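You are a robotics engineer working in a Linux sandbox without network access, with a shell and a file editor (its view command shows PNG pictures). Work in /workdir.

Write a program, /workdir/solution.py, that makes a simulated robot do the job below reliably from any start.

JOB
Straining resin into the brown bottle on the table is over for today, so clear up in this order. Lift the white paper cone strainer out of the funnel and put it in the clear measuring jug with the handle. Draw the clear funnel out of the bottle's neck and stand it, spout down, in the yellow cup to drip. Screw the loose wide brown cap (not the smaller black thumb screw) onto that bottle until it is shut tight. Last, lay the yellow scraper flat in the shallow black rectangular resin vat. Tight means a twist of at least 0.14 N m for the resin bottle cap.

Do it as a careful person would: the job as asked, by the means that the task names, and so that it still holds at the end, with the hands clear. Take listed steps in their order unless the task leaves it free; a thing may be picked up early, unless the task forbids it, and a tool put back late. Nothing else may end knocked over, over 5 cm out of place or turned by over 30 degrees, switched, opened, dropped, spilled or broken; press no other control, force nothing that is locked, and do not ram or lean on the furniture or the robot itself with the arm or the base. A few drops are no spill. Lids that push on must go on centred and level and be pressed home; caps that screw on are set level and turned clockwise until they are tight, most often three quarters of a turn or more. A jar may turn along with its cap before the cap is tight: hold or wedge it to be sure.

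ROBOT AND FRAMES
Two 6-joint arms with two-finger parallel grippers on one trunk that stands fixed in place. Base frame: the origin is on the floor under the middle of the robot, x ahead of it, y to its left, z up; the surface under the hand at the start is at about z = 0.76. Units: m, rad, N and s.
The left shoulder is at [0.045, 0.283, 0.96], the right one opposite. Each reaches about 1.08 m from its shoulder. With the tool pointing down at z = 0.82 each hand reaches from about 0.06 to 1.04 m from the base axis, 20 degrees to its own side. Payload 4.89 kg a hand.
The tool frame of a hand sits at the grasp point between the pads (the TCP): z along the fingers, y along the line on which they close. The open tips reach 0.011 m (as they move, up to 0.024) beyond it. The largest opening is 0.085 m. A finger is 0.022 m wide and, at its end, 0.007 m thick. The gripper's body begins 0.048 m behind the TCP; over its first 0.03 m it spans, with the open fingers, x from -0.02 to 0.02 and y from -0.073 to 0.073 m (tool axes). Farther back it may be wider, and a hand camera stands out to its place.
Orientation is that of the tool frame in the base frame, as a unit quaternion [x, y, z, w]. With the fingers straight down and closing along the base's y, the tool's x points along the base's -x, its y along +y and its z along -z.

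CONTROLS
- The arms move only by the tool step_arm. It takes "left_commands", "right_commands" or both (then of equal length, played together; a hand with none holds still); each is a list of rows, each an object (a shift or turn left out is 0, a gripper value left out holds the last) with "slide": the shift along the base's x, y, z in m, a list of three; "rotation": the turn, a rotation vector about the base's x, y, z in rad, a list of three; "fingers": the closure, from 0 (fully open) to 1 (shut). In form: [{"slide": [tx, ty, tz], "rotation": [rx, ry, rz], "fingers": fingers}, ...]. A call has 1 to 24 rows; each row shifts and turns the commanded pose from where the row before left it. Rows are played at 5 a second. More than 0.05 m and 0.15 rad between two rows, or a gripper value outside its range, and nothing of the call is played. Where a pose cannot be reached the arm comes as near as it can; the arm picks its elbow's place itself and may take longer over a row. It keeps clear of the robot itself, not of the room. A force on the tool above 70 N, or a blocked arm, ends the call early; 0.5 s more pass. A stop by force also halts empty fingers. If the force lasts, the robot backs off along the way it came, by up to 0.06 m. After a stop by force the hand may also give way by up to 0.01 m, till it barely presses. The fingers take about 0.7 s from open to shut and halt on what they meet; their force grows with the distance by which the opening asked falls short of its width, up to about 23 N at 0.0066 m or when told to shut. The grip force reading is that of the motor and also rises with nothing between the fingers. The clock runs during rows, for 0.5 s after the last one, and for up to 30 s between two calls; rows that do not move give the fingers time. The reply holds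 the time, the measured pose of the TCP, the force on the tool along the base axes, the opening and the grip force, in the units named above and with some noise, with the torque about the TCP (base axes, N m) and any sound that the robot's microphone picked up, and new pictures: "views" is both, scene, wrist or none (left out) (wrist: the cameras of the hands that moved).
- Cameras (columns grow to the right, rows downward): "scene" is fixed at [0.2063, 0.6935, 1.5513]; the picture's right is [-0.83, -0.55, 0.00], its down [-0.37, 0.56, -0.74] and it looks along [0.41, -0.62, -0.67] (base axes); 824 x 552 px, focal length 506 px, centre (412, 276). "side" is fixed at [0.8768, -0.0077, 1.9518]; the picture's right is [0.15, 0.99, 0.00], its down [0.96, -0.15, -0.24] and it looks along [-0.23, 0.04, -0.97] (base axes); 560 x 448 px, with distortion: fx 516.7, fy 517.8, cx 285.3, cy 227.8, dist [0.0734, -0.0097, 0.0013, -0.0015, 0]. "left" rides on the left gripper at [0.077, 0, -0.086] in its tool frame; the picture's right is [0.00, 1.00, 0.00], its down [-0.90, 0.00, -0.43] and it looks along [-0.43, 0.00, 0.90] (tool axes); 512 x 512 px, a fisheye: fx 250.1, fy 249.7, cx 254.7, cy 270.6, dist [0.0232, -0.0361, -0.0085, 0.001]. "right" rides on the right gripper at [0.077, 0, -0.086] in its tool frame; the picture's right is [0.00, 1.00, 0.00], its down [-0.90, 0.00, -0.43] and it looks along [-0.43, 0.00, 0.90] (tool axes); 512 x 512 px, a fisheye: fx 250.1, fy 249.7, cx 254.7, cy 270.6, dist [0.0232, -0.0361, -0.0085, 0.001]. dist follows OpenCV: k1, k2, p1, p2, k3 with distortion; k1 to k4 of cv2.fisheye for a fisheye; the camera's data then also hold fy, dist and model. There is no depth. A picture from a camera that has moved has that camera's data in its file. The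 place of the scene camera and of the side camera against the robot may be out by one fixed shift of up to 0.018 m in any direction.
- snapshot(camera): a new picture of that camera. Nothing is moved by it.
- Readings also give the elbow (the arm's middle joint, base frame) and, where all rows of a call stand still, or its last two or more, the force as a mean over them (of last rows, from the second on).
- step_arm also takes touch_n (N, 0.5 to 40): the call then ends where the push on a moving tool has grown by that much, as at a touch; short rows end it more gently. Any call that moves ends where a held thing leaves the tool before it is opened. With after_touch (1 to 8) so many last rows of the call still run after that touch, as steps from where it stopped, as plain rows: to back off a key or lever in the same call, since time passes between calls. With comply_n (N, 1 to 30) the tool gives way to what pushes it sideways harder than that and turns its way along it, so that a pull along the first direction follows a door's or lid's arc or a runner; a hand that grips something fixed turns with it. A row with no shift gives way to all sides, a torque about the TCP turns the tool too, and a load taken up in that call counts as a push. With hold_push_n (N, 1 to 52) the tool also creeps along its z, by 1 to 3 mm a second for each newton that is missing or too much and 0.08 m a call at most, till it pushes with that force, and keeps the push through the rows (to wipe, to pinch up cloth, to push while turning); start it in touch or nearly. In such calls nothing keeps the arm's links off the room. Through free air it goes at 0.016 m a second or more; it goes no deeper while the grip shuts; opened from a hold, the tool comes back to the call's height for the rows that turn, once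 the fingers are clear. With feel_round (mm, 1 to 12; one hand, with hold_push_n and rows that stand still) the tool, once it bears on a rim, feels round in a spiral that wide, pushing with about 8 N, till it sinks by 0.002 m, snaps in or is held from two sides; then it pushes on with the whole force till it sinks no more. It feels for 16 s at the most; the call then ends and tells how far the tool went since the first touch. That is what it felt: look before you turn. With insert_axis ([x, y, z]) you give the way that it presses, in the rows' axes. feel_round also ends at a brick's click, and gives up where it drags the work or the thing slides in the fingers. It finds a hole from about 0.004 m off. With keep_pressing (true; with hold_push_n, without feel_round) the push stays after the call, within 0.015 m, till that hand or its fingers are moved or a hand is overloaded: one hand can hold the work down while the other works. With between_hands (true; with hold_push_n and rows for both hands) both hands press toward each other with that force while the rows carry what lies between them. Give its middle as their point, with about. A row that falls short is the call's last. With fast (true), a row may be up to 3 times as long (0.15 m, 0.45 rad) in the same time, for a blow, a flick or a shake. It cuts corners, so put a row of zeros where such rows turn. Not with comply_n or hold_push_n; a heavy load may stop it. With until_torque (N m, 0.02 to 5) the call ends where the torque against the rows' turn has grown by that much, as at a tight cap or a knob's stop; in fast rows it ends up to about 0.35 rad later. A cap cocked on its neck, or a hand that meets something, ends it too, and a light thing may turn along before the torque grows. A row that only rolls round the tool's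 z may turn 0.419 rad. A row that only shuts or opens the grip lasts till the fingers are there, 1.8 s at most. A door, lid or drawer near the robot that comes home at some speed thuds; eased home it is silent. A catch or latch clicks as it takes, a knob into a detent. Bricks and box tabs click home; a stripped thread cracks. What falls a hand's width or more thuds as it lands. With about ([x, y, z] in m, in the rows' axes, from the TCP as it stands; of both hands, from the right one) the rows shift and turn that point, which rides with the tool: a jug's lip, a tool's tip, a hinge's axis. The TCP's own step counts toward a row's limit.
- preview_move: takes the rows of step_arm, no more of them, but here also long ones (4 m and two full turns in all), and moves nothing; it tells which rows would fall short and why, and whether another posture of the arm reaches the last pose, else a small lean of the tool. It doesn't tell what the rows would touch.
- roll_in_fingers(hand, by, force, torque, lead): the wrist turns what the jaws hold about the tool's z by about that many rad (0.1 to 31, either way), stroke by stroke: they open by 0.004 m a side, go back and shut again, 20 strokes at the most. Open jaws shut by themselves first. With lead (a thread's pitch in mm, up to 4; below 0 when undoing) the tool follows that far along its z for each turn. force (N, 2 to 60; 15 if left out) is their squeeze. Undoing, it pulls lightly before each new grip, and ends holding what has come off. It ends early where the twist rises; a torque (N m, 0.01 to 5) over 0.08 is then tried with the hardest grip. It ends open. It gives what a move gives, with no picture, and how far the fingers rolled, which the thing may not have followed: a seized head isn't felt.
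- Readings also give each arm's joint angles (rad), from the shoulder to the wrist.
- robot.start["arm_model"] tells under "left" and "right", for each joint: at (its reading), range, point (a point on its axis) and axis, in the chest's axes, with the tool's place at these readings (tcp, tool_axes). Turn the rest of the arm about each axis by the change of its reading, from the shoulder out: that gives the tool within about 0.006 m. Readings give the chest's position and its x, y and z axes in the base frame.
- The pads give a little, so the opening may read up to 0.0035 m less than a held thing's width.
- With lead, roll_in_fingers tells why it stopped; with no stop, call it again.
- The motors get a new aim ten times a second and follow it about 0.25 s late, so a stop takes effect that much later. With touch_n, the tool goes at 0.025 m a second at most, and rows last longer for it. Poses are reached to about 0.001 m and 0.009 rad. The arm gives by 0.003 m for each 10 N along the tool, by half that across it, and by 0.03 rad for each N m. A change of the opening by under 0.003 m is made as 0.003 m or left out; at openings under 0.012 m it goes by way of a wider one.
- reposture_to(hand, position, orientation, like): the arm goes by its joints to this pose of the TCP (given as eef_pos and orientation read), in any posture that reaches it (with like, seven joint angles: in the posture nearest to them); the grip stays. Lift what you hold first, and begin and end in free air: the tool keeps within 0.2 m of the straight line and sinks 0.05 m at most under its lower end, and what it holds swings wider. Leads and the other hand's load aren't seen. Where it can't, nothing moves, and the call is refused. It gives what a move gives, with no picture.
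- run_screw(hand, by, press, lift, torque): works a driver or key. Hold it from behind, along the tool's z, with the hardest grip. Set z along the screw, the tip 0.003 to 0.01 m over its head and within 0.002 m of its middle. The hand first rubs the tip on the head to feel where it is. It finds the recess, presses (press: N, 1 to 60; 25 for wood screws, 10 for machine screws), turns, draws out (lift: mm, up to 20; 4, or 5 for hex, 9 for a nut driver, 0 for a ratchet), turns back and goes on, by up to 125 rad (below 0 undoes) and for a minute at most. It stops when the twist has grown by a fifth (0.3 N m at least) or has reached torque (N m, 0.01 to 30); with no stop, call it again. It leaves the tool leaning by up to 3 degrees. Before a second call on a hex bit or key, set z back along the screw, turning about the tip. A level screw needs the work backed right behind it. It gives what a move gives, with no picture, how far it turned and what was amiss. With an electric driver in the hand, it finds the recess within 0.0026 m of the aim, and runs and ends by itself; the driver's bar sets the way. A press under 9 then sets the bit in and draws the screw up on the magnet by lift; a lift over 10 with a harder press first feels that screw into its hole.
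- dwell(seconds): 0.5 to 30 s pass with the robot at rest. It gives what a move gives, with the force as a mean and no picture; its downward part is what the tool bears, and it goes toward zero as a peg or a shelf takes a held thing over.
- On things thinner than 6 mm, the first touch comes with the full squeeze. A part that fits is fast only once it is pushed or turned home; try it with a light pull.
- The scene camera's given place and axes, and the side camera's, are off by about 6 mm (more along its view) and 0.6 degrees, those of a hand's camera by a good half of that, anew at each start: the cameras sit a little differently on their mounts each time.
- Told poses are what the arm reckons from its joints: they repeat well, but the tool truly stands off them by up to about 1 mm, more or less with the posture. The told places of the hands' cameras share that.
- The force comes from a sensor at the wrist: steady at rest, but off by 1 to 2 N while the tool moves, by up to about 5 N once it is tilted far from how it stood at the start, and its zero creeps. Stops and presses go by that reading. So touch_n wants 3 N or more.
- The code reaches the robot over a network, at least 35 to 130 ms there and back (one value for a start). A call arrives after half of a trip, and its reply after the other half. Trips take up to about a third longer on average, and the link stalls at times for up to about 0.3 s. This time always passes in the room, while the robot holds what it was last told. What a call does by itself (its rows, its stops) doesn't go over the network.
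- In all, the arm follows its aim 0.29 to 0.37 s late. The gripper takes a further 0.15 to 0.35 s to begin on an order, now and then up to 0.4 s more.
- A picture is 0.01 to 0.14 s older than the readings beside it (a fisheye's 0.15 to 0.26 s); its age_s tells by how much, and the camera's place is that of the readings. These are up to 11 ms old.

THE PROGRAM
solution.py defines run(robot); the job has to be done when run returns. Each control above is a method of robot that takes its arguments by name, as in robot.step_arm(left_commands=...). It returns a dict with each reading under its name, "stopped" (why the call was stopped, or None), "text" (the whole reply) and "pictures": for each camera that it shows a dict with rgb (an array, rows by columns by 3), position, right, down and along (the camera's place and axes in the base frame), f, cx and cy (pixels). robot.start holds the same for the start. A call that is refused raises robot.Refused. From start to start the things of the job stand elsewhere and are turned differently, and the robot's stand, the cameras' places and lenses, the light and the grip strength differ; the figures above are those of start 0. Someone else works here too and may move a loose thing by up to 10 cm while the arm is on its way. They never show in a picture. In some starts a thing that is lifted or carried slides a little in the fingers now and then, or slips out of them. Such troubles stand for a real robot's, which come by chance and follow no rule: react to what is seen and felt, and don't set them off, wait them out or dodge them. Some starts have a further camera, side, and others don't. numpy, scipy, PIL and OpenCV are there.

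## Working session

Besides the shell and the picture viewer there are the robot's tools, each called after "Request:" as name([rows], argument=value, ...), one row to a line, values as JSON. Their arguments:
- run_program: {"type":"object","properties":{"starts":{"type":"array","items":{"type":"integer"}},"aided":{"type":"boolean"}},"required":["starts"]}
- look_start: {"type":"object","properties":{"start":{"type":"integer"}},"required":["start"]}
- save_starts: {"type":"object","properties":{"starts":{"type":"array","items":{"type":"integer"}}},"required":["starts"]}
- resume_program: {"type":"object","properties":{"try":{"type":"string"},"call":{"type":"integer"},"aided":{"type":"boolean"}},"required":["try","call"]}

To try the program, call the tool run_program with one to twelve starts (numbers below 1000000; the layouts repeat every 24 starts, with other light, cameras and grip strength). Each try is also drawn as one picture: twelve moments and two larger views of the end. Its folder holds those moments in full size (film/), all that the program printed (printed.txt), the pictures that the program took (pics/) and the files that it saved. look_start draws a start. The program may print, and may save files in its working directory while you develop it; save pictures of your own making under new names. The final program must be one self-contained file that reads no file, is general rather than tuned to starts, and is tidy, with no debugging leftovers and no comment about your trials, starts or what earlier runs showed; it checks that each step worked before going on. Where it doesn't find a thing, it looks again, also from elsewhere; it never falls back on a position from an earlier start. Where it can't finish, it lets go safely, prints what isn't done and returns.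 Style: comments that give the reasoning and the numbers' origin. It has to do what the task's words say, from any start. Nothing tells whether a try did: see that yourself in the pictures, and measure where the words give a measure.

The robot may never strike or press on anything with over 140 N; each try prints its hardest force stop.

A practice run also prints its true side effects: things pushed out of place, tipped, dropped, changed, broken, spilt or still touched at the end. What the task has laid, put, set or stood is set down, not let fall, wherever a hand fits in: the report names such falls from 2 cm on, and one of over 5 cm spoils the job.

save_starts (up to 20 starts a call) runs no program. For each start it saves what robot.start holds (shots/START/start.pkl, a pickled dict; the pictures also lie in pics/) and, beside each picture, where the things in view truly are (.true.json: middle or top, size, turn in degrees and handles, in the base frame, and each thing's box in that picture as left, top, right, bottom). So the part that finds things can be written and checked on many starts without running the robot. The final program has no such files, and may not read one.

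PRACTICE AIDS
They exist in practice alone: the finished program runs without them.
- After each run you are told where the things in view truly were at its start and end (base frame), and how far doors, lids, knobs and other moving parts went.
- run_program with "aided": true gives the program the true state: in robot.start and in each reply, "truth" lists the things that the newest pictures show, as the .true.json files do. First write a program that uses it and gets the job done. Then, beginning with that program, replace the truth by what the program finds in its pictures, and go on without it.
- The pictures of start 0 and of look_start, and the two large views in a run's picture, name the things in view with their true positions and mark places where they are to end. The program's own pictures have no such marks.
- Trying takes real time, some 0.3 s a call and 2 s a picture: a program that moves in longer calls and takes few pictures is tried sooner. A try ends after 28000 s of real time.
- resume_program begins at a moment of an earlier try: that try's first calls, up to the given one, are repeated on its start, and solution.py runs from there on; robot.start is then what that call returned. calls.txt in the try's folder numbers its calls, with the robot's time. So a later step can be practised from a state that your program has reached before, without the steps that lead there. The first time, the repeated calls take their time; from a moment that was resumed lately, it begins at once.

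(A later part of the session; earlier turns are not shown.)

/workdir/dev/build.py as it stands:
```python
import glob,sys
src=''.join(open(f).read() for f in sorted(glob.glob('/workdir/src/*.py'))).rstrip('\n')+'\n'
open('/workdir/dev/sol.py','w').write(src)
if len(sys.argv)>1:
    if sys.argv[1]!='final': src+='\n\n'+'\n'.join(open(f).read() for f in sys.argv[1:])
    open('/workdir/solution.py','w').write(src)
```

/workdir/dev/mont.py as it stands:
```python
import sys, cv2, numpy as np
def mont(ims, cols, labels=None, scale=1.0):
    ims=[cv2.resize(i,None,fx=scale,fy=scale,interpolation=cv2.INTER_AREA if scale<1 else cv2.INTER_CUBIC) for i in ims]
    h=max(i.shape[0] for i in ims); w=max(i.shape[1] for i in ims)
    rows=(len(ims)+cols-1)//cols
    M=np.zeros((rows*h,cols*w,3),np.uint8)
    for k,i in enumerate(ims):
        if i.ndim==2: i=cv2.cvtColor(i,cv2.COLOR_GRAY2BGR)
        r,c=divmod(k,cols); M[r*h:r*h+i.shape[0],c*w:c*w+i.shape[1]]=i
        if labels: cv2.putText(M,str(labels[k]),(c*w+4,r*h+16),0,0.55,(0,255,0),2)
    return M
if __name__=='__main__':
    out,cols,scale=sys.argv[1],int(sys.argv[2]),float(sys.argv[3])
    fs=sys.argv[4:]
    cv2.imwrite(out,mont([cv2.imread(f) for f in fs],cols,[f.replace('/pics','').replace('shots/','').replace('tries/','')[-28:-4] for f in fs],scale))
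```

Request:
run_program(starts=[2040,2041,2042,2043,2044,2045,2046,2047,2048,2049,2050,2051])

```text
start 2040: the program ran to its end; ended at 326 s after 122 calls; force stops 0; side effects: none; picture: runs/039_start2040/film.png
truly, at the start (base frame, m): paint strainer middle [0.846, 0.03, 0.98], turned -44.0 degrees; measuring jug middle [0.587, 0.436, 0.832], turned 121.0 degrees; funnel middle [0.849, 0.027, 0.934], turned -44.0 degrees; plastic beaker top [0.521, -0.29, 0.764], turned -41.0 degrees; grey resin bottle middle [0.846, 0.03, 0.844], turned -86.0 degrees; plastic scraper middle [0.627, 0.021, 0.765], turned -131.0 degrees; vat top [0.688, -0.312, 0.764], turned 106.0 degrees; plastic cup middle [0.521, -0.29, 0.81], turned -41.0 degrees
truly, at the end (base frame, m): paint strainer middle [0.594, 0.424, 0.889], turned -39.0 degrees; measuring jug middle [0.587, 0.436, 0.832], turned 121.0 degrees; funnel middle [0.523, -0.291, 0.835], turned -39.0 degrees; plastic beaker top [0.521, -0.29, 0.764], turned -41.0 degrees; grey resin bottle middle [0.845, 0.029, 0.844], turned -89.0 degrees; plastic scraper middle [0.688, -0.314, 0.767], turned 105.0 degrees; vat top [0.688, -0.312, 0.764], turned 106.0 degrees; plastic cup middle [0.521, -0.29, 0.81], turned -41.0 degrees; wash tub lid middle [0.765, -0.512, 0.852], turned -90.0 degrees
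truly, parts that move: spray trigger turns from 0 (shut) to 26 (open) degrees: -0 at the start, -0 to -0 on the way, -0 at the end; easel back leg turns from 0 (shut) to 34 (open) degrees: -0 at the start, -0 to -0 on the way, -0 at the end; printer carriage slides from -88 (shut) to 55 (open) mm: -0 at the start, -0 to -0 on the way, -0 at the end; right vat clamp turns from 0 (shut) to 90 (open) degrees: 0 at the start, 0 to 0 on the way, 0 at the end; left vat clamp turns from 0 (shut) to 90 (open) degrees: 0 at the start, 0 to 0 on the way, 0 at the end; printer clean button slides from 0 (shut) to 2 (open) mm: -0 at the start, -0 to -0 on the way, -0 at the end; printer print button slides from 0 (shut) to 2 (open) mm: -0 at the start, -0 to -0 on the way, -0 at the end; printer home button slides from 0 (shut) to 2 (open) mm: -0 at the start, -0 to -0 on the way, -0 at the end

start 2041: the program ran to its end; ended at 375 s after 141 calls; force stops 0; side effects: none; picture: runs/039_start2041/film.png
truly, at the start (base frame, m): paint strainer middle [0.739, 0.117, 0.98], turned -51.0 degrees; measuring jug middle [0.509, 0.161, 0.832], turned -89.0 degrees; funnel middle [0.742, 0.113, 0.934], turned -51.0 degrees; plastic beaker top [0.5, -0.067, 0.764], turned -57.0 degrees; grey resin bottle middle [0.739, 0.117, 0.844], turned -93.0 degrees; plastic scraper middle [0.795, -0.071, 0.765], turned -63.0 degrees; vat top [0.72, -0.272, 0.764], turned 47.0 degrees
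truly, at the end (base frame, m): paint strainer middle [0.508, 0.174, 0.891], turned -51.0 degrees; measuring jug middle [0.509, 0.161, 0.832], turned -89.0 degrees; funnel middle [0.501, -0.072, 0.835], turned -51.0 degrees; plastic beaker top [0.5, -0.067, 0.764], turned -57.0 degrees; grey resin bottle middle [0.737, 0.119, 0.844], turned -91.0 degrees; plastic scraper middle [0.721, -0.271, 0.767], turned -133.0 degrees; vat top [0.72, -0.272, 0.764], turned 47.0 degrees; wash tub lid middle [0.765, -0.512, 0.852], turned -90.0 degrees
truly, parts that move: spray trigger turns from 0 (shut) to 26 (open) degrees: -0 at the start, -0 to -0 on the way, -0 at the end; lamp swing arm turns from 0 (shut) to 80 (open) degrees: 0 at the start, 0 to 0 on the way, 0 at the end; right vat clamp turns from 0 (shut) to 90 (open) degrees: 0 at the start, 0 to 0 on the way, 0 at the end; printer power switch slides from 0 (shut) to 9 (open) mm: -0 at the start, -0 to -0 on the way, -0 at the end; printer print button slides from 0 (shut) to 2 (open) mm: -0 at the start, -0 to -0 on the way, -0 at the end; printer clean button slides from 0 (shut) to 2 (open) mm: -0 at the start, -0 to -0 on the way, -0 at the end; middle table drawer slides from 0 (shut) to 330 (open) mm: 0 at the start, 0 to 0 on the way, 0 at the end; left table drawer slides from 0 (shut) to 330 (open) mm: 0 at the start, 0 to 0 on the way, 0 at the end

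start 2042: the program ran to its end; ended at 293 s after 115 calls; force stops 0; side effects: none; picture: runs/039_start2042/film.png
truly, at the start (base frame, m): paint strainer middle [0.655, 0.124, 0.98], turned -81.0 degrees; measuring jug middle [0.455, 0.243, 0.832], turned -96.0 degrees; funnel middle [0.656, 0.119, 0.934], turned -81.0 degrees; plastic beaker top [0.624, -0.033, 0.764], turned 77.0 degrees; grey resin bottle middle [0.655, 0.124, 0.844], turned -123.0 degrees; plastic scraper middle [0.725, -0.166, 0.765], turned -177.0 degrees; vat top [0.555, -0.23, 0.764], turned -75.0 degrees; resin vat middle [0.555, -0.23, 0.773], turned -75.0 degrees; plastic cup middle [0.624, -0.033, 0.81], turned 77.0 degrees
truly, at the end (base frame, m): paint strainer middle [0.458, 0.259, 0.889], turned -71.0 degrees; measuring jug middle [0.455, 0.243, 0.832], turned -96.0 degrees; funnel middle [0.625, -0.038, 0.835], turned -71.0 degrees; plastic beaker top [0.624, -0.033, 0.764], turned 77.0 degrees; grey resin bottle middle [0.654, 0.123, 0.844], turned -122.0 degrees; plastic scraper middle [0.555, -0.231, 0.767], turned 105.0 degrees; vat top [0.555, -0.23, 0.764], turned -75.0 degrees; wash tub lid middle [0.715, -0.512, 0.852], turned -90.0 degrees; spray trigger middle [0.821, -0.466, 0.924], turned to -0.0 degrees (shut 0.0, open 26.0); resin bottle cap middle [0.654, 0.123, 0.921], turned -169.0 degrees; resin vat middle [0.555, -0.23, 0.773], turned -75.0 degrees
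truly, parts that move: spray trigger turns from 0 (shut) to 26 (open) degrees: -0 at the start, -0 to -0 on the way, -0 at the end; easel back leg turns from 0 (shut) to 34 (open) degrees: -0 at the start, -0 to -0 on the way, -0 at the end; lamp swing arm turns from 0 (shut) to 80 (open) degrees: 0 at the start, 0 to 0 on the way, 0 at the end; left table drawer slides from 0 (shut) to 330 (open) mm: 0 at the start, 0 to 0 on the way, 0 at the end; printer print button slides from 0 (shut) to 2 (open) mm: -0 at the start, -0 to -0 on the way, -0 at the end; printer clean button slides from 0 (shut) to 2 (open) mm: -0 at the start, -0 to -0 on the way, -0 at the end; printer power switch slides from 0 (shut) to 9 (open) mm: -0 at the start, -0 to -0 on the way, -0 at the end; right vat clamp turns from 0 (shut) to 90 (open) degrees: 0 at the start, 0 to 0 on the way, 0 at the end

start 2043: the program ran to its end; ended at 364 s after 130 calls; force stops 0; side effects: none; picture: runs/039_start2043/film.png
truly, at the start (base frame, m): paint strainer middle [0.814, 0.066, 0.98], turned -145.0 degrees; measuring jug middle [0.658, 0.497, 0.832], turned -165.0 degrees; funnel middle [0.81, 0.063, 0.934], turned -145.0 degrees; plastic beaker top [0.659, 0.065, 0.764], turned 150.0 degrees; grey resin bottle middle [0.814, 0.066, 0.844], turned 173.0 degrees; plastic scraper middle [0.757, -0.112, 0.765], turned 126.0 degrees; vat top [0.885, -0.307, 0.764], turned 5.0 degrees; plastic cup middle [0.659, 0.065, 0.81], turned 150.0 degrees
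truly, at the end (base frame, m): paint strainer middle [0.671, 0.5, 0.889], turned -143.0 degrees; measuring jug middle [0.658, 0.497, 0.832], turned -165.0 degrees; funnel middle [0.655, 0.064, 0.835], turned -139.0 degrees; plastic beaker top [0.659, 0.065, 0.764], turned 151.0 degrees; grey resin bottle middle [0.815, 0.065, 0.844], turned 169.0 degrees; plastic scraper middle [0.886, -0.307, 0.767], turned -175.0 degrees; vat top [0.885, -0.307, 0.764], turned 5.0 degrees
truly, parts that move: spray trigger turns from 0 (shut) to 26 (open) degrees: -0 at the start, -0 to -0 on the way, -0 at the end; left vat clamp turns from 0 (shut) to 90 (open) degrees: 0 at the start, 0 to 0 on the way, 0 at the end; easel back leg turns from 0 (shut) to 34 (open) degrees: -0 at the start, -0 to -0 on the way, -0 at the end; printer carriage slides from -88 (shut) to 55 (open) mm: -0 at the start, -0 to -0 on the way, -0 at the end; right vat clamp turns from 0 (shut) to 90 (open) degrees: 0 at the start, 0 to 0 on the way, 0 at the end; printer home button slides from 0 (shut) to 2 (open) mm: -0 at the start, -0 to -0 on the way, -0 at the end; printer clean button slides from 0 (shut) to 2 (open) mm: -0 at the start, -0 to -0 on the way, -0 at the end; printer print button slides from 0 (shut) to 2 (open) mm: -0 at the start, -0 to -0 on the way, -0 at the end

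start 2044: the program ran to its end; ended at 491 s after 178 calls; force stops 0; side effects: none; picture: runs/039_start2044/film.png
truly, at the start (base frame, m): paint strainer middle [0.728, 0.108, 0.98], turned -89.0 degrees; measuring jug middle [0.627, 0.401, 0.832], turned -82.0 degrees; funnel middle [0.728, 0.104, 0.934], turned -89.0 degrees; plastic beaker top [0.534, -0.043, 0.764], turned -36.0 degrees; grey resin bottle middle [0.728, 0.108, 0.844], turned -130.0 degrees; plastic scraper middle [0.855, -0.093, 0.765], turned -103.0 degrees; vat top [0.727, -0.281, 0.764], turned -1.0 degrees; plastic cup middle [0.534, -0.043, 0.81], turned -36.0 degrees
truly, at the end (base frame, m): paint strainer middle [0.627, 0.415, 0.889], turned -90.0 degrees; measuring jug middle [0.627, 0.401, 0.832], turned -82.0 degrees; funnel middle [0.533, -0.047, 0.835], turned -99.0 degrees; plastic beaker top [0.534, -0.043, 0.764], turned -36.0 degrees; grey resin bottle middle [0.727, 0.108, 0.844], turned -129.0 degrees; plastic scraper middle [0.726, -0.28, 0.767], turned 180.0 degrees; vat top [0.727, -0.281, 0.764], turned -1.0 degrees
truly, parts that move: spray trigger turns from 0 (shut) to 26 (open) degrees: -0 at the start, -0 to -0 on the way, -0 at the end; middle table drawer slides from 0 (shut) to 330 (open) mm: 0 at the start, 0 to 0 on the way, 0 at the end; easel back leg turns from 0 (shut) to 34 (open) degrees: -0 at the start, -0 to -0 on the way, -0 at the end; left table drawer slides from 0 (shut) to 330 (open) mm: 0 at the start, 0 to 0 on the way, 0 at the end; printer print button slides from 0 (shut) to 2 (open) mm: -0 at the start, -0 to -0 on the way, -0 at the end; printer clean button slides from 0 (shut) to 2 (open) mm: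 -0 at the start, -0 to -0 on the way, -0 at the end; printer home button slides from 0 (shut) to 2 (open) mm: -0 at the start, -0 to -0 on the way, -0 at the end; printer power switch slides from 0 (shut) to 9 (open) mm: -0 at the start, -0 to -0 on the way, -0 at the end

start 2045: the program ran to its end; ended at 309 s after 117 calls; force stops 0; side effects: none; picture: runs/039_start2045/film.png
truly, at the start (base frame, m): paint strainer middle [0.754, 0.099, 0.98], turned -164.0 degrees; measuring jug middle [0.501, 0.224, 0.832], turned -94.0 degrees; funnel middle [0.75, 0.098, 0.934], turned -164.0 degrees; plastic beaker top [0.643, 0.099, 0.764], turned -160.0 degrees; grey resin bottle middle [0.754, 0.099, 0.844], turned 154.0 degrees; plastic scraper middle [0.693, -0.083, 0.765], turned -129.0 degrees; vat top [0.555, -0.34, 0.764], turned 149.0 degrees; resin vat middle [0.555, -0.34, 0.773], turned 149.0 degrees
truly, at the end (base frame, m): paint strainer middle [0.5, 0.239, 0.89], turned -161.0 degrees; measuring jug middle [0.501, 0.224, 0.832], turned -94.0 degrees; funnel middle [0.637, 0.096, 0.835], turned -177.0 degrees; plastic beaker top [0.643, 0.099, 0.764], turned -159.0 degrees; grey resin bottle middle [0.754, 0.099, 0.844], turned 155.0 degrees; plastic scraper middle [0.555, -0.34, 0.767], turned 148.0 degrees; vat top [0.555, -0.34, 0.764], turned 149.0 degrees; resin vat middle [0.555, -0.34, 0.773], turned 149.0 degrees; wash tub lid middle [0.765, -0.462, 0.852], turned -90.0 degrees
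truly, parts that move: spray trigger turns from 0 (shut) to 26 (open) degrees: -0 at the start, -0 to -0 on the way, -0 at the end; left vat clamp turns from 0 (shut) to 90 (open) degrees: 0 at the start, 0 to 0 on the way, 0 at the end; printer carriage slides from -88 (shut) to 55 (open) mm: -0 at the start, -0 to -0 on the way, -0 at the end; right vat clamp turns from 0 (shut) to 90 (open) degrees: 0 at the start, 0 to 0 on the way, 0 at the end; printer home button slides from 0 (shut) to 2 (open) mm: -0 at the start, -0 to -0 on the way, -0 at the end; printer clean button slides from 0 (shut) to 2 (open) mm: -0 at the start, -0 to -0 on the way, -0 at the end; printer print button slides from 0 (shut) to 2 (open) mm: -0 at the start, -0 to -0 on the way, -0 at the end; middle table drawer slides from 0 (shut) to 330 (open) mm: 0 at the start, 0 to 0 on the way, 0 at the end

start 2046: the program ran to its end; ended at 321 s after 122 calls; force stops 0; side effects: none; picture: runs/039_start2046/film.png
truly, at the start (base frame, m): paint strainer middle [0.896, 0.055, 0.98], turned -154.0 degrees; measuring jug middle [0.68, 0.134, 0.832], turned 165.0 degrees; funnel middle [0.892, 0.053, 0.934], turned -154.0 degrees; plastic beaker top [0.564, -0.018, 0.764], turned -52.0 degrees; grey resin bottle middle [0.896, 0.055, 0.844], turned 164.0 degrees; plastic scraper middle [0.945, -0.206, 0.765], turned -156.0 degrees; vat top [0.654, -0.296, 0.764], turned 145.0 degrees; resin vat middle [0.654, -0.296, 0.773], turned 145.0 degrees; plastic cup middle [0.564, -0.018, 0.81], turned -52.0 degrees
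truly, at the end (base frame, m): paint strainer middle [0.694, 0.129, 0.891], turned -160.0 degrees; measuring jug middle [0.68, 0.134, 0.832], turned 165.0 degrees; funnel middle [0.56, -0.021, 0.835], turned -116.0 degrees; plastic beaker top [0.564, -0.018, 0.764], turned -52.0 degrees; grey resin bottle middle [0.896, 0.055, 0.844], turned 160.0 degrees; plastic scraper middle [0.654, -0.297, 0.767], turned 144.0 degrees; vat top [0.654, -0.296, 0.764], turned 145.0 degrees
truly, parts that move: spray trigger turns from 0 (shut) to 26 (open) degrees: -0 at the start, -0 to -0 on the way, -0 at the end; printer carriage slides from -88 (shut) to 55 (open) mm: -0 at the start, -0 to -0 on the way, -0 at the end; right vat clamp turns from 0 (shut) to 90 (open) degrees: 0 at the start, 0 to 0 on the way, 0 at the end; left vat clamp turns from 0 (shut) to 90 (open) degrees: 0 at the start, 0 to 0 on the way, 0 at the end; printer clean button slides from 0 (shut) to 2 (open) mm: -0 at the start, -0 to -0 on the way, -0 at the end; printer home button slides from 0 (shut) to 2 (open) mm: -0 at the start, -0 to -0 on the way, -0 at the end; printer print button slides from 0 (shut) to 2 (open) mm: -0 at the start, -0 to -0 on the way, -0 at the end; printer up button slides from 0 (shut) to 2 (open) mm: -0 at the start, -0 to -0 on the way, -0 at the end

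start 2047: the program ran to its end; ended at 396 s after 146 calls; force stops 0; side effects: none; picture: runs/039_start2047/film.png
truly, at the start (base frame, m): paint strainer middle [0.86, -0.191, 0.98], turned 30.0 degrees; measuring jug middle [0.678, 0.292, 0.832], turned 9.0 degrees; funnel middle [0.864, -0.189, 0.934], turned 30.0 degrees; plastic beaker top [0.607, 0.034, 0.764], turned 94.0 degrees; grey resin bottle middle [0.86, -0.191, 0.844], turned -11.0 degrees; plastic scraper middle [0.775, -0.053, 0.765], turned 108.0 degrees; vat top [0.626, -0.262, 0.764], turned -41.0 degrees; plastic cup middle [0.607, 0.034, 0.81], turned 94.0 degrees
truly, at the end (base frame, m): paint strainer middle [0.664, 0.291, 0.89], turned 50.0 degrees; measuring jug middle [0.678, 0.292, 0.832], turned 9.0 degrees; funnel middle [0.607, 0.037, 0.835], turned 46.0 degrees; plastic beaker top [0.607, 0.034, 0.764], turned 94.0 degrees; grey resin bottle middle [0.866, -0.191, 0.844], turned -18.0 degrees; plastic scraper middle [0.628, -0.263, 0.767], turned 139.0 degrees; vat top [0.626, -0.262, 0.764], turned -41.0 degrees; wash tub lid middle [0.765, -0.462, 0.852], turned -90.0 degrees
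truly, parts that move: spray trigger turns from 0 (shut) to 26 (open) degrees: -0 at the start, -0 to -0 on the way, -0 at the end; easel back leg turns from 0 (shut) to 34 (open) degrees: -0 at the start, -0 to -0 on the way, -0 at the end; lamp swing arm turns from 0 (shut) to 80 (open) degrees: 0 at the start, 0 to 0 on the way, 0 at the end; right vat clamp turns from 0 (shut) to 90 (open) degrees: 0 at the start, 0 to 0 on the way, 0 at the end; printer power switch slides from 0 (shut) to 9 (open) mm: -0 at the start, -0 to -0 on the way, -0 at the end; printer up button slides from 0 (shut) to 2 (open) mm: -0 at the start, -0 to -0 on the way, -0 at the end; printer home button slides from 0 (shut) to 2 (open) mm: -0 at the start, -0 to -0 on the way, -0 at the end; printer clean button slides from 0 (shut) to 2 (open) mm: -0 at the start, -0 to -0 on the way, -0 at the end

start 2048: the program ran to its end; ended at 324 s after 117 calls; force stops 0; side effects: none; picture: runs/039_start2048/film.png
truly, at the start (base frame, m): paint strainer middle [0.686, 0.105, 0.98], turned -75.0 degrees; measuring jug middle [0.604, 0.593, 0.832], turned -157.0 degrees; funnel middle [0.687, 0.101, 0.934], turned -75.0 degrees; plastic beaker top [0.553, 0.109, 0.764], turned -98.0 degrees; grey resin bottle middle [0.686, 0.105, 0.844], turned -117.0 degrees; plastic scraper middle [0.754, -0.073, 0.765], turned -51.0 degrees; vat top [0.858, -0.261, 0.764], turned -70.0 degrees
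truly, at the end (base frame, m): paint strainer middle [0.621, 0.601, 0.891], turned -77.0 degrees; measuring jug middle [0.604, 0.593, 0.832], turned -157.0 degrees; funnel middle [0.553, 0.104, 0.835], turned -80.0 degrees; plastic beaker top [0.553, 0.109, 0.764], turned -98.0 degrees; grey resin bottle middle [0.683, 0.104, 0.844], turned -114.0 degrees; plastic scraper middle [0.858, -0.26, 0.767], turned -71.0 degrees; vat top [0.858, -0.261, 0.764], turned -70.0 degrees; wash tub lid middle [0.765, -0.462, 0.852], turned -90.0 degrees
truly, parts that move: spray trigger turns from 0 (shut) to 26 (open) degrees: -0 at the start, -0 to -0 on the way, -0 at the end; easel back leg turns from 0 (shut) to 34 (open) degrees: -0 at the start, -0 to -0 on the way, -0 at the end; printer power switch slides from 0 (shut) to 9 (open) mm: -0 at the start, -0 to -0 on the way, -0 at the end; printer print button slides from 0 (shut) to 2 (open) mm: -0 at the start, -0 to -0 on the way, -0 at the end; printer clean button slides from 0 (shut) to 2 (open) mm: -0 at the start, -0 to -0 on the way, -0 at the end; middle table drawer slides from 0 (shut) to 330 (open) mm: 0 at the start, 0 to 0 on the way, 0 at the end; left table drawer slides from 0 (shut) to 330 (open) mm: 0 at the start, 0 to 0 on the way, 0 at the end; right vat clamp turns from 0 (shut) to 90 (open) degrees: 0 at the start, 0 to 0 on the way, 0 at the end

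start 2049: the program ran to its end; ended at 332 s after 119 calls; force stops 0; side effects: none; picture: runs/039_start2049/film.png
truly, at the start (base frame, m): paint strainer middle [0.73, 0.052, 0.98], turned 82.0 degrees; measuring jug middle [0.499, 0.461, 0.832], turned 22.0 degrees; funnel middle [0.731, 0.056, 0.934], turned 82.0 degrees; plastic beaker top [0.532, -0.323, 0.764], turned 22.0 degrees; grey resin bottle middle [0.73, 0.052, 0.844], turned 41.0 degrees; plastic scraper middle [0.541, 0.02, 0.765], turned 128.0 degrees; vat top [0.76, -0.208, 0.764], turned 9.0 degrees; plastic cup middle [0.532, -0.323, 0.81], turned 22.0 degrees
truly, at the end (base frame, m): paint strainer middle [0.485, 0.455, 0.891], turned 72.0 degrees; measuring jug middle [0.499, 0.461, 0.832], turned 22.0 degrees; funnel middle [0.533, -0.318, 0.835], turned 62.0 degrees; plastic beaker top [0.532, -0.323, 0.764], turned 22.0 degrees; grey resin bottle middle [0.731, 0.055, 0.844], turned 39.0 degrees; plastic scraper middle [0.76, -0.207, 0.767], turned -170.0 degrees; vat top [0.76, -0.208, 0.764], turned 9.0 degrees; plastic cup middle [0.532, -0.323, 0.81], turned 22.0 degrees; wash tub lid middle [0.715, -0.512, 0.852], turned -90.0 degrees; spray trigger middle [0.821, -0.466, 0.924], turned to -0.0 degrees (shut 0.0, open 26.0)
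truly, parts that move: spray trigger turns from 0 (shut) to 26 (open) degrees: -0 at the start, -0 to -0 on the way, -0 at the end; easel back leg turns from 0 (shut) to 34 (open) degrees: -0 at the start, -0 to -0 on the way, -0 at the end; lamp swing arm turns from 0 (shut) to 80 (open) degrees: 0 at the start, 0 to 0 on the way, 0 at the end; right vat clamp turns from 0 (shut) to 90 (open) degrees: 0 at the start, 0 to 0 on the way, 0 at the end; printer power switch slides from 0 (shut) to 9 (open) mm: -0 at the start, -0 to -0 on the way, -0 at the end; left vat clamp turns from 0 (shut) to 90 (open) degrees: 0 at the start, 0 to 0 on the way, 0 at the end; middle table drawer slides from 0 (shut) to 330 (open) mm: 0 at the start, 0 to 0 on the way, 0 at the end; printer carriage slides from -88 (shut) to 55 (open) mm: -0 at the start, -0 to -0 on the way, -0 at the end

start 2050: the program ran to its end; ended at 331 s after 120 calls; force stops 0; side effects: none; picture: runs/039_start2050/film.png
truly, at the start (base frame, m): paint strainer middle [0.85, 0.05, 0.98], turned 145.0 degrees; measuring jug middle [0.559, 0.284, 0.832], turned 79.0 degrees; funnel middle [0.846, 0.052, 0.934], turned 145.0 degrees; plastic beaker top [0.507, 0.061, 0.764], turned -3.0 degrees; grey resin bottle middle [0.85, 0.05, 0.844], turned 104.0 degrees; plastic scraper middle [0.746, 0.014, 0.765], turned -75.0 degrees; vat top [0.837, -0.293, 0.764], turned 14.0 degrees; plastic cup middle [0.507, 0.061, 0.81], turned -3.0 degrees
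truly, at the end (base frame, m): paint strainer middle [0.554, 0.27, 0.89], turned 145.0 degrees; measuring jug middle [0.559, 0.284, 0.832], turned 79.0 degrees; funnel middle [0.502, 0.062, 0.835], turned 144.0 degrees; plastic beaker top [0.507, 0.061, 0.764], turned -3.0 degrees; grey resin bottle middle [0.848, 0.051, 0.844], turned 106.0 degrees; plastic scraper middle [0.837, -0.293, 0.767], turned -166.0 degrees; vat top [0.837, -0.293, 0.764], turned 14.0 degrees; wash tub lid middle [0.765, -0.512, 0.852], turned -90.0 degrees
truly, parts that move: spray trigger turns from 0 (shut) to 26 (open) degrees: -0 at the start, -0 to -0 on the way, -0 at the end; easel back leg turns from 0 (shut) to 34 (open) degrees: -0 at the start, -0 to -0 on the way, -0 at the end; printer carriage slides from -88 (shut) to 55 (open) mm: -0 at the start, -0 to -0 on the way, -0 at the end; left vat clamp turns from 0 (shut) to 90 (open) degrees: 0 at the start, 0 to 0 on the way, 0 at the end; printer clean button slides from 0 (shut) to 2 (open) mm: -0 at the start, -0 to -0 on the way, -0 at the end; printer home button slides from 0 (shut) to 2 (open) mm: -0 at the start, -0 to -0 on the way, -0 at the end; printer print button slides from 0 (shut) to 2 (open) mm: -0 at the start, -0 to -0 on the way, -0 at the end; printer up button slides from 0 (shut) to 2 (open) mm: -0 at the start, -0 to -0 on the way, -0 at the end

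start 2051: the program ran to its end; ended at 329 s after 124 calls; force stops 0; side effects: none; picture: runs/039_start2051/film.png
truly, at the start (base frame, m): paint strainer middle [0.845, 0.0, 0.98], turned -125.0 degrees; measuring jug middle [0.576, 0.332, 0.832], turned -29.0 degrees; funnel middle [0.842, -0.004, 0.934], turned -125.0 degrees; plastic beaker top [0.655, -0.124, 0.764], turned 135.0 degrees; grey resin bottle middle [0.845, 0.0, 0.844], turned -167.0 degrees; plastic scraper middle [0.699, 0.027, 0.765], turned -88.0 degrees; vat top [0.849, -0.21, 0.764], turned -180.0 degrees; plastic cup middle [0.655, -0.124, 0.81], turned 135.0 degrees; spray trigger middle [0.871, -0.466, 0.924], turned to -0.0 degrees (shut 0.0, open 26.0); printed plaque middle [0.853, 0.441, 0.844], turned -121.0 degrees
truly, at the end (base frame, m): paint strainer middle [0.563, 0.335, 0.891], turned -124.0 degrees; measuring jug middle [0.576, 0.332, 0.832], turned -29.0 degrees; funnel middle [0.651, -0.128, 0.835], turned -118.0 degrees; plastic beaker top [0.655, -0.124, 0.764], turned 135.0 degrees; grey resin bottle middle [0.845, 0.0, 0.844], turned -166.0 degrees; plastic scraper middle [0.852, -0.211, 0.767], turned 0.0 degrees; vat top [0.849, -0.21, 0.764], turned -180.0 degrees; wash tub lid middle [0.765, -0.512, 0.852], turned -90.0 degrees
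truly, parts that move: spray trigger turns from 0 (shut) to 26 (open) degrees: -0 at the start, -0 to -0 on the way, -0 at the end; easel back leg turns from 0 (shut) to 34 (open) degrees: -0 at the start, -0 to -0 on the way, -0 at the end; right vat clamp turns from 0 (shut) to 90 (open) degrees: 0 at the start, 0 to 0 on the way, 0 at the end; printer carriage slides from -88 (shut) to 55 (open) mm: -0 at the start, -0 to -0 on the way, -0 at the end; printer print button slides from 0 (shut) to 2 (open) mm: -0 at the start, -0 to -0 on the way, -0 at the end; printer power switch slides from 0 (shut) to 9 (open) mm: -0 at the start, -0 to -0 on the way, -0 at the end; printer clean button slides from 0 (shut) to 2 (open) mm: -0 at the start, -0 to -0 on the way, -0 at the end; lamp swing arm turns from 0 (shut) to 80 (open) degrees: 0 at the start, 0 to 0 on the way, 0 at the end
```

```bash
cd /workdir; for d in runs/039_start20*; do echo "== $d printed: $(wc -c < $d/printed.txt) bytes; rolls: $(grep -c roll_in $d/calls.txt); pics: $(ls $d/pics/*.png | wc -l)"; cat $d/printed.txt | head -5; done; ls runs/039_start2044 runs/039_start2044/film; head -8 runs/039_start2044/calls.txt; grep roll_in runs/039_start20*/calls.txt | cut -c1-260
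```

```text
== runs/039_start2040 printed: 0 bytes; rolls: 1; pics: 72
== runs/039_start2041 printed: 0 bytes; rolls: 1; pics: 87
== runs/039_start2042 printed: 0 bytes; rolls: 1; pics: 70
== runs/039_start2043 printed: 0 bytes; rolls: 1; pics: 84
== runs/039_start2044 printed: 0 bytes; rolls: 1; pics: 115
== runs/039_start2045 printed: 0 bytes; rolls: 1; pics: 70
== runs/039_start2046 printed: 0 bytes; rolls: 1; pics: 74
== runs/039_start2047 printed: 0 bytes; rolls: 1; pics: 88
== runs/039_start2048 printed: 0 bytes; rolls: 1; pics: 68
== runs/039_start2049 printed: 0 bytes; rolls: 1; pics: 71
== runs/039_start2050 printed: 0 bytes; rolls: 1; pics: 70
== runs/039_start2051 printed: 0 bytes; rolls: 1; pics: 74
runs/039_start2044:
calls.txt
film
film.png
pics
printed.txt
solution.py

runs/039_start2044/film:
00_0s.png
01_43s.png
02_59s.png
03_85s.png
04_109s.png
05_139s.png
06_169s.png
07_209s.png
08_250s.png
09_336s.png
10_401s.png
11_491s.png
1 3.5 s step_arm
2 6.9 s step_arm
3 9.5 s step_arm
4 11.7 s step_arm
5 15.3 s step_arm
6 37.8 s step_arm
7 43.4 s step_arm
8 44.4 s step_arm
runs/039_start2040/calls.txt:90 253.5 s roll_in_fingers
runs/039_start2041/calls.txt:94 259.0 s roll_in_fingers
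runs/039_start2042/calls.txt:86 230.2 s roll_in_fingers
runs/039_start2043/calls.txt:88 258.3 s roll_in_fingers
runs/039_start2044/calls.txt:118 336.5 s roll_in_fingers
runs/039_start2045/calls.txt:87 244.6 s roll_in_fingers
runs/039_start2046/calls.txt:92 253.0 s roll_in_fingers
runs/039_start2047/calls.txt:114 325.2 s roll_in_fingers
runs/039_start2048/calls.txt:88 253.7 s roll_in_fingers
runs/039_start2049/calls.txt:90 266.5 s roll_in_fingers
runs/039_start2050/calls.txt:91 264.4 s roll_in_fingers
runs/039_start2051/calls.txt:91 252.2 s roll_in_fingers
```

```bash
cd /workdir; cat dev/off.py | head -60; sed -n 1,140p solution.py
```

```text
"offline helpers on the real program"
import sys,os,time,json,glob,pickle; sys.path.insert(0,'/workdir/dev')
os.system('python /workdir/dev/build.py')
import util as U
from sol import *
import sol
from mont import mont
CAM_AXES=np.array([[0,1,0],[-0.9026,0,-0.4305],[-0.4305,0,0.9026]])
def gain_of(f):
    h=os.path.basename(f)[:-4].split('_')[1]; d=os.path.dirname(f); s=d.split('start')[-1].split('/')[0] if 'runs/' in f else None
    g=f'/workdir/shots/{s}/pics/000_{h}.png'; g=g if os.path.exists(g) else f'{d}/000_{h}.png'
    return 82/np.median(cv2.imread(g))
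def mkview(f,opening=0.085,mount=np.zeros(6)):
    p=U.load(f); A=np.array([p['right'],p['down'],p['along']]); R=A.T@CAM_AXES
    tool=frame(p['position']-R@np.array([0.077,0,-0.086]),R)
    v=View(p,tool,opening,mount,gain_of(f)); v.rgb=p['rgb']; v.tool=tool; v.name=os.path.basename(f)[:-4]; return v
def survey(run):
    V={h:[mkview(f) for f in sorted(glob.glob(f'/workdir/runs/{run}/pics/*_{h}.png'))[:6]] for h in SIDE}
    table=table_colour(V['left']+V['right']); c=f'/workdir/runs/{run}/mount.pkl'
    if os.path.exists(c): M=pickle.load(open(c,'rb'))
    else:
        M={h:calibrate(V[h],table) for h in SIDE}; pickle.dump(M,open(c,'wb'))
    for h in SIDE:
        for v in V[h]: v.set_mount(M[h])
    return V['left']+V['right'],table,M
def masked(v):
    im=U.bgr(v.rgb); c,_=cv2.findContours(1-v.clear,cv2.RETR_LIST,cv2.CHAIN_APPROX_NONE); cv2.drawContours(im,c,-1,(0,255,0)); return im
def g8(a,lo,hi): return (np.clip((a-lo)/(hi-lo),0,1)*255).astype(np.uint8)
def flip(a): return np.ascontiguousarray(a[::-1,::-1])
RUNS=['011_start%d'%k for k in (16,14,7,15,6,2)]
def overlay(v,name,pose,size=400,pad=1.25,dots=True):
    sh=SHAPES[name] if isinstance(name,str) else name
    px=v.project(carry(pose,sh.points))[0]; c=(px.max(0)+px.min(0))/2; h=max(np.ptp(px,axis=0).max()/2*pad,12); s=size/(2*h)
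    A=np.array([[s,0,size/2-s*c[0]],[0,s,size/2-s*c[1]]]); im=cv2.warpAffine(U.bgr(v.rgb),A,(size,size),flags=cv2.INTER_CUBIC)
    if dots:
        P=v.project(carry(pose,sh.edges(carry(np.linalg.inv(pose),v.eye))[0]))[0]
        for p in P@A[:,:2].T+A[:,2]: cv2.circle(im,tuple((p*8).round().astype(int)),8,(0,255,0),-1,cv2.LINE_AA,3)
    return im
M0={'left':U.Q0['left'],'right':U.Q0['right']}
def v0(run,name,opening=0.085): return mkview(f'/workdir/runs/{run}/pics/{name}.png',opening,M0[name.split('_')[1]])
class Fake:
    class Refused(Exception): pass
def restore(run,n,hands=None):
    "a Job as it was at picture call n, and its views"
    S=pickle.load(open(f'/workdir/runs/{run}/state.pkl','rb')); st=S[n]; f=Fake(); f.start=dict(st['reading']); j=Job(f)
    j.things,j.load,j.mount=st['things'],st['load'],st['mount']
    if os.path.exists(f'/workdir/runs/{run}/survey.pkl'):
        sv=pickle.load(open(f'/workdir/runs/{run}/survey.pkl','rb')); j.clutter=Clutter.__new__(Clutter); j.clutter.field,j.clutter.origin=sv[1],sv[2]
        if n<=5: j.mount=sv[3]
    j.gain={h:gain_of(f'/workdir/runs/{run}/pics/000_{h}.png') for h in SIDE}
    nums=sorted({os.path.basename(p)[:3] for p in glob.glob(f'/workdir/runs/{run}/pics/*.png')}-{'000'}); i=sorted(S).index(n)
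    def off(num): return max(norm(np.array(json.load(open(p))['position'])-carry(j.tool(h),CAMERA)) for h in SIDE for p in glob.glob(f'/workdir/runs/{run}/pics/{num}_{h}.json'))
    num=min(nums[i:i+1+len(nums)-len(S)],key=lambda x:round(off(x)/0.0004))
    j.reading['pictures']={h:U.load(p) for h in SIDE for p in glob.glob(f'/workdir/runs/{run}/pics/{num}_{h}.png')}
    V=j.views_in_reading(list(j.reading['pictures']))
    for v in V: v.rgb=j.reading['pictures'][v.hand]['rgb']
    return j,V
TN={'strainer':'paint strainer','funnel':'funnel','cup':'plastic cup','jug':'measuring jug','bottle':'grey resin bottle','cap':'resin bottle cap','vat':'resin vat','scraper':'plastic scraper'}
def first_views(run):
    r=f'/workdir/runs/{run}'; sv=pickle.load(open(r+'/survey.pkl','rb'))
"""Clear up after straining resin.

Strainer into the jug, funnel into the cup, cap onto the bottle, scraper into the vat.

The two hand cameras first look over the table, and each thing is found by fitting a model of its edges to their
pictures. A thing is looked at again on the way to it, in the fingers, and after it is put down; whatever has been
moved or has slipped is searched for and taken up anew. Base frame, metres, radians and newtons throughout.
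"""
import contextlib
import copy

import cv2
import numpy as np
from scipy import ndimage
from scipy.optimize import least_squares
from scipy.spatial.transform import Rotation

TABLE = 0.76                            # height of the table top, as given
WORK_AREA = (0.30, 1.16, -0.72, 0.72)   # x from, to and y from, to: what the two hands can reach of it
UP = np.array([0.0, 0.0, 1.0])
SIDE = {"left": 1, "right": -1}
OTHER = {"left": "right", "right": "left"}


class Trouble(Exception):
    """A step did not work out."""


class NoWay(Trouble):
    """A move was not begun, since no clear way was found for it."""


# ---------------------------------------------------------------------------------------------
# Geometry
# ---------------------------------------------------------------------------------------------

def norm(v):
    return np.linalg.norm(v, axis=-1)


def unit(v):
    return v / (norm(v)[..., None] + 1e-12)


def wrap(angle):
    return (angle + np.pi) % (2 * np.pi) - np.pi


def heading(angle):
    """Level unit vector(s) at that azimuth."""
    angle = np.asarray(angle, float)
    return np.stack([np.cos(angle), np.sin(angle), 0 * angle], -1)


def azimuth(v):
    return np.arctan2(v[..., 1], v[..., 0])


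def turn(rotation_vector):
    return Rotation.from_rotvec(rotation_vector).as_matrix()


def frame(position, axes=np.eye(3)):
    """A 4 x 4 rigid transform."""
    result = np.eye(4)
    result[:3, :3], result[:3, 3] = axes, position
    return result


def standing(x, y, yaw=0.0, z=TABLE):
    """The pose of an upright thing."""
    return frame([x, y, z], turn(yaw * UP))


def carry(transform, points):
    return points @ transform[:3, :3].T + transform[:3, 3]


def tilt_of(transform):
    return np.arccos(np.clip(transform[2, 2], -1, 1))


def block(xs, ys, zs, count=4):
    """Points that fill a box."""
    return np.stack(np.meshgrid(*(np.linspace(*span, count) for span in (xs, ys, zs))), -1).reshape(-1, 3)


def tip_reach(opening):
    """How far the finger tips stand beyond the TCP: 0.024 shut and 0.011 open, on links 0.057 long."""
    return 0.024 - 0.057 + np.sqrt(0.057 ** 2 - (opening / 2 - 0.006) ** 2)


# ---------------------------------------------------------------------------------------------
# Pictures
# ---------------------------------------------------------------------------------------------

class View:
    """One fisheye picture of a hand's camera, with the place it was taken from."""

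    FIELD = np.radians(62)      # the image circle ends 64 degrees off the axis

    def __init__(self, picture, tool, opening, mount, gain):
        self.told_eye = np.array(picture["position"], float)
        self.told_axes = np.array([picture[name] for name in ("right", "down", "along")], float)
        self.focal = np.array([picture["f"], picture.get("fy", picture["f"])], float)
        self.centre = np.array([picture["cx"], picture["cy"]], float)
        self.lens = np.r_[np.array(picture["dist"], float)[3::-1], 1.0]
        self.set_mount(mount)
        # In logarithms, shade and exposure change only the first channel: brightness, redness, yellowness.
        logs = np.log(np.minimum(np.asarray(picture["rgb"], np.float32) * np.float32(gain), 320) + 8)
        colour = np.dstack([logs.mean(2), logs[..., 0] - logs[..., 1], logs[..., 1] - logs[..., 2]])
        self.colour = cv2.GaussianBlur(colour, (0, 0), 0.7)
        self.clear = np.ones(logs.shape[:2], np.uint8)
        tip, half = tip_reach(opening), opening / 2
        self.hide(carry(tool, block((-0.02, 0.02), (-0.035, 0.035), (-0.09, -0.059))))
        for side in (-1, 1):        # each finger: its pad, its two links and its knuckle
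            mirror = np.array([1, side, 1])
            pad = block((-0.011, 0.011), (half + 0.001, half + 0.008), (tip - 0.04, tip - 0.002))
            joint = block((-0.014, 0.014), (half + 0.002, half + 0.03), (tip - 0.06, tip - 0.044))
            knuckle = block((-0.018, 0.018), (0.012, 0.068), (-0.09, -0.066))
            self.hide(carry(tool, np.r_[pad, joint[joint[:, 1] < half + 0.015]] * mirror))
            self.hide(carry(tool, np.r_[joint, knuckle] * mirror))

    def set_mount(self, mount):
        """Correct the told place by a shift and a turn (six numbers) in the camera's own axes."""
        self.eye = self.told_eye + mount[:3] @ self.told_axes
        self.axes = turn(mount[3:]).T @ self.told_axes

    def hide(self, points):
        """Leave out the part of the picture that a convex body of these points covers."""
        pixels, off_axis = self.project(points)
        pixels = pixels[off_axis < 1.7]
        if len(pixels) > 2:
            hull = cv2.convexHull(pixels.round().astype(np.int32))
            cv2.fillConvexPoly(self.clear, hull, 0)
            cv2.polylines(self.clear, [hull], True, 0, 5)

    def without(self, bodies, spheres=()):
        """A copy of this view that leaves out convex bodies, each given by points, and spheres (x, y, z, radius)."""
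        other = copy.copy(self)
```

```bash
cd /workdir; python - <<'E'
import cv2,glob,numpy as np
ims=[]
for d in sorted(glob.glob('runs/039_start20*')):
    f=sorted(glob.glob(d+'/film/11_*.png'))[0]; im=cv2.imread(f); print(im.shape,end=' ')
    im=cv2.resize(im,(620,int(620*im.shape[0]/im.shape[1])),interpolation=cv2.INTER_AREA)
    cv2.putText(im,d[-4:],(5,25),0,0.8,(0,255,255),2); ims.append(im)
h=min(i.shape[0] for i in ims); ims=[i[:h] for i in ims]
cv2.imwrite('out/end39.png',np.vstack([np.hstack(ims[i:i+3]) for i in range(0,12,3)]))
def sheet(d,hand,name):
    fs=sorted(glob.glob(f'{d}/pics/*_{hand}.png'))[6:]; t=[]
    for f in fs:
        im=cv2.resize(cv2.imread(f),(200,200),interpolation=cv2.INTER_AREA); cv2.putText(im,f.split('/')[-1][:5],(2,14),0,0.5,(0,255,255),1); t.append(im)
    while len(t)%10: t.append(np.zeros((200,200,3),np.uint8))
    cv2.imwrite(name,np.vstack([np.hstack(t[i:i+10]) for i in range(0,len(t),10)]))
for s in (2041,2044,2047):
    for hnd in ('left','right'): sheet(f'runs/039_start{s}',hnd,f'out/s{s}_{hnd}.png')
E
```

```text
(400, 640, 3) (400, 640, 3) (400, 640, 3) (400, 640, 3) (400, 640, 3) (400, 640, 3) (400, 640, 3) (400, 640, 3) (400, 640, 3) (400, 640, 3) (400, 640, 3) (400, 640, 3) 
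```

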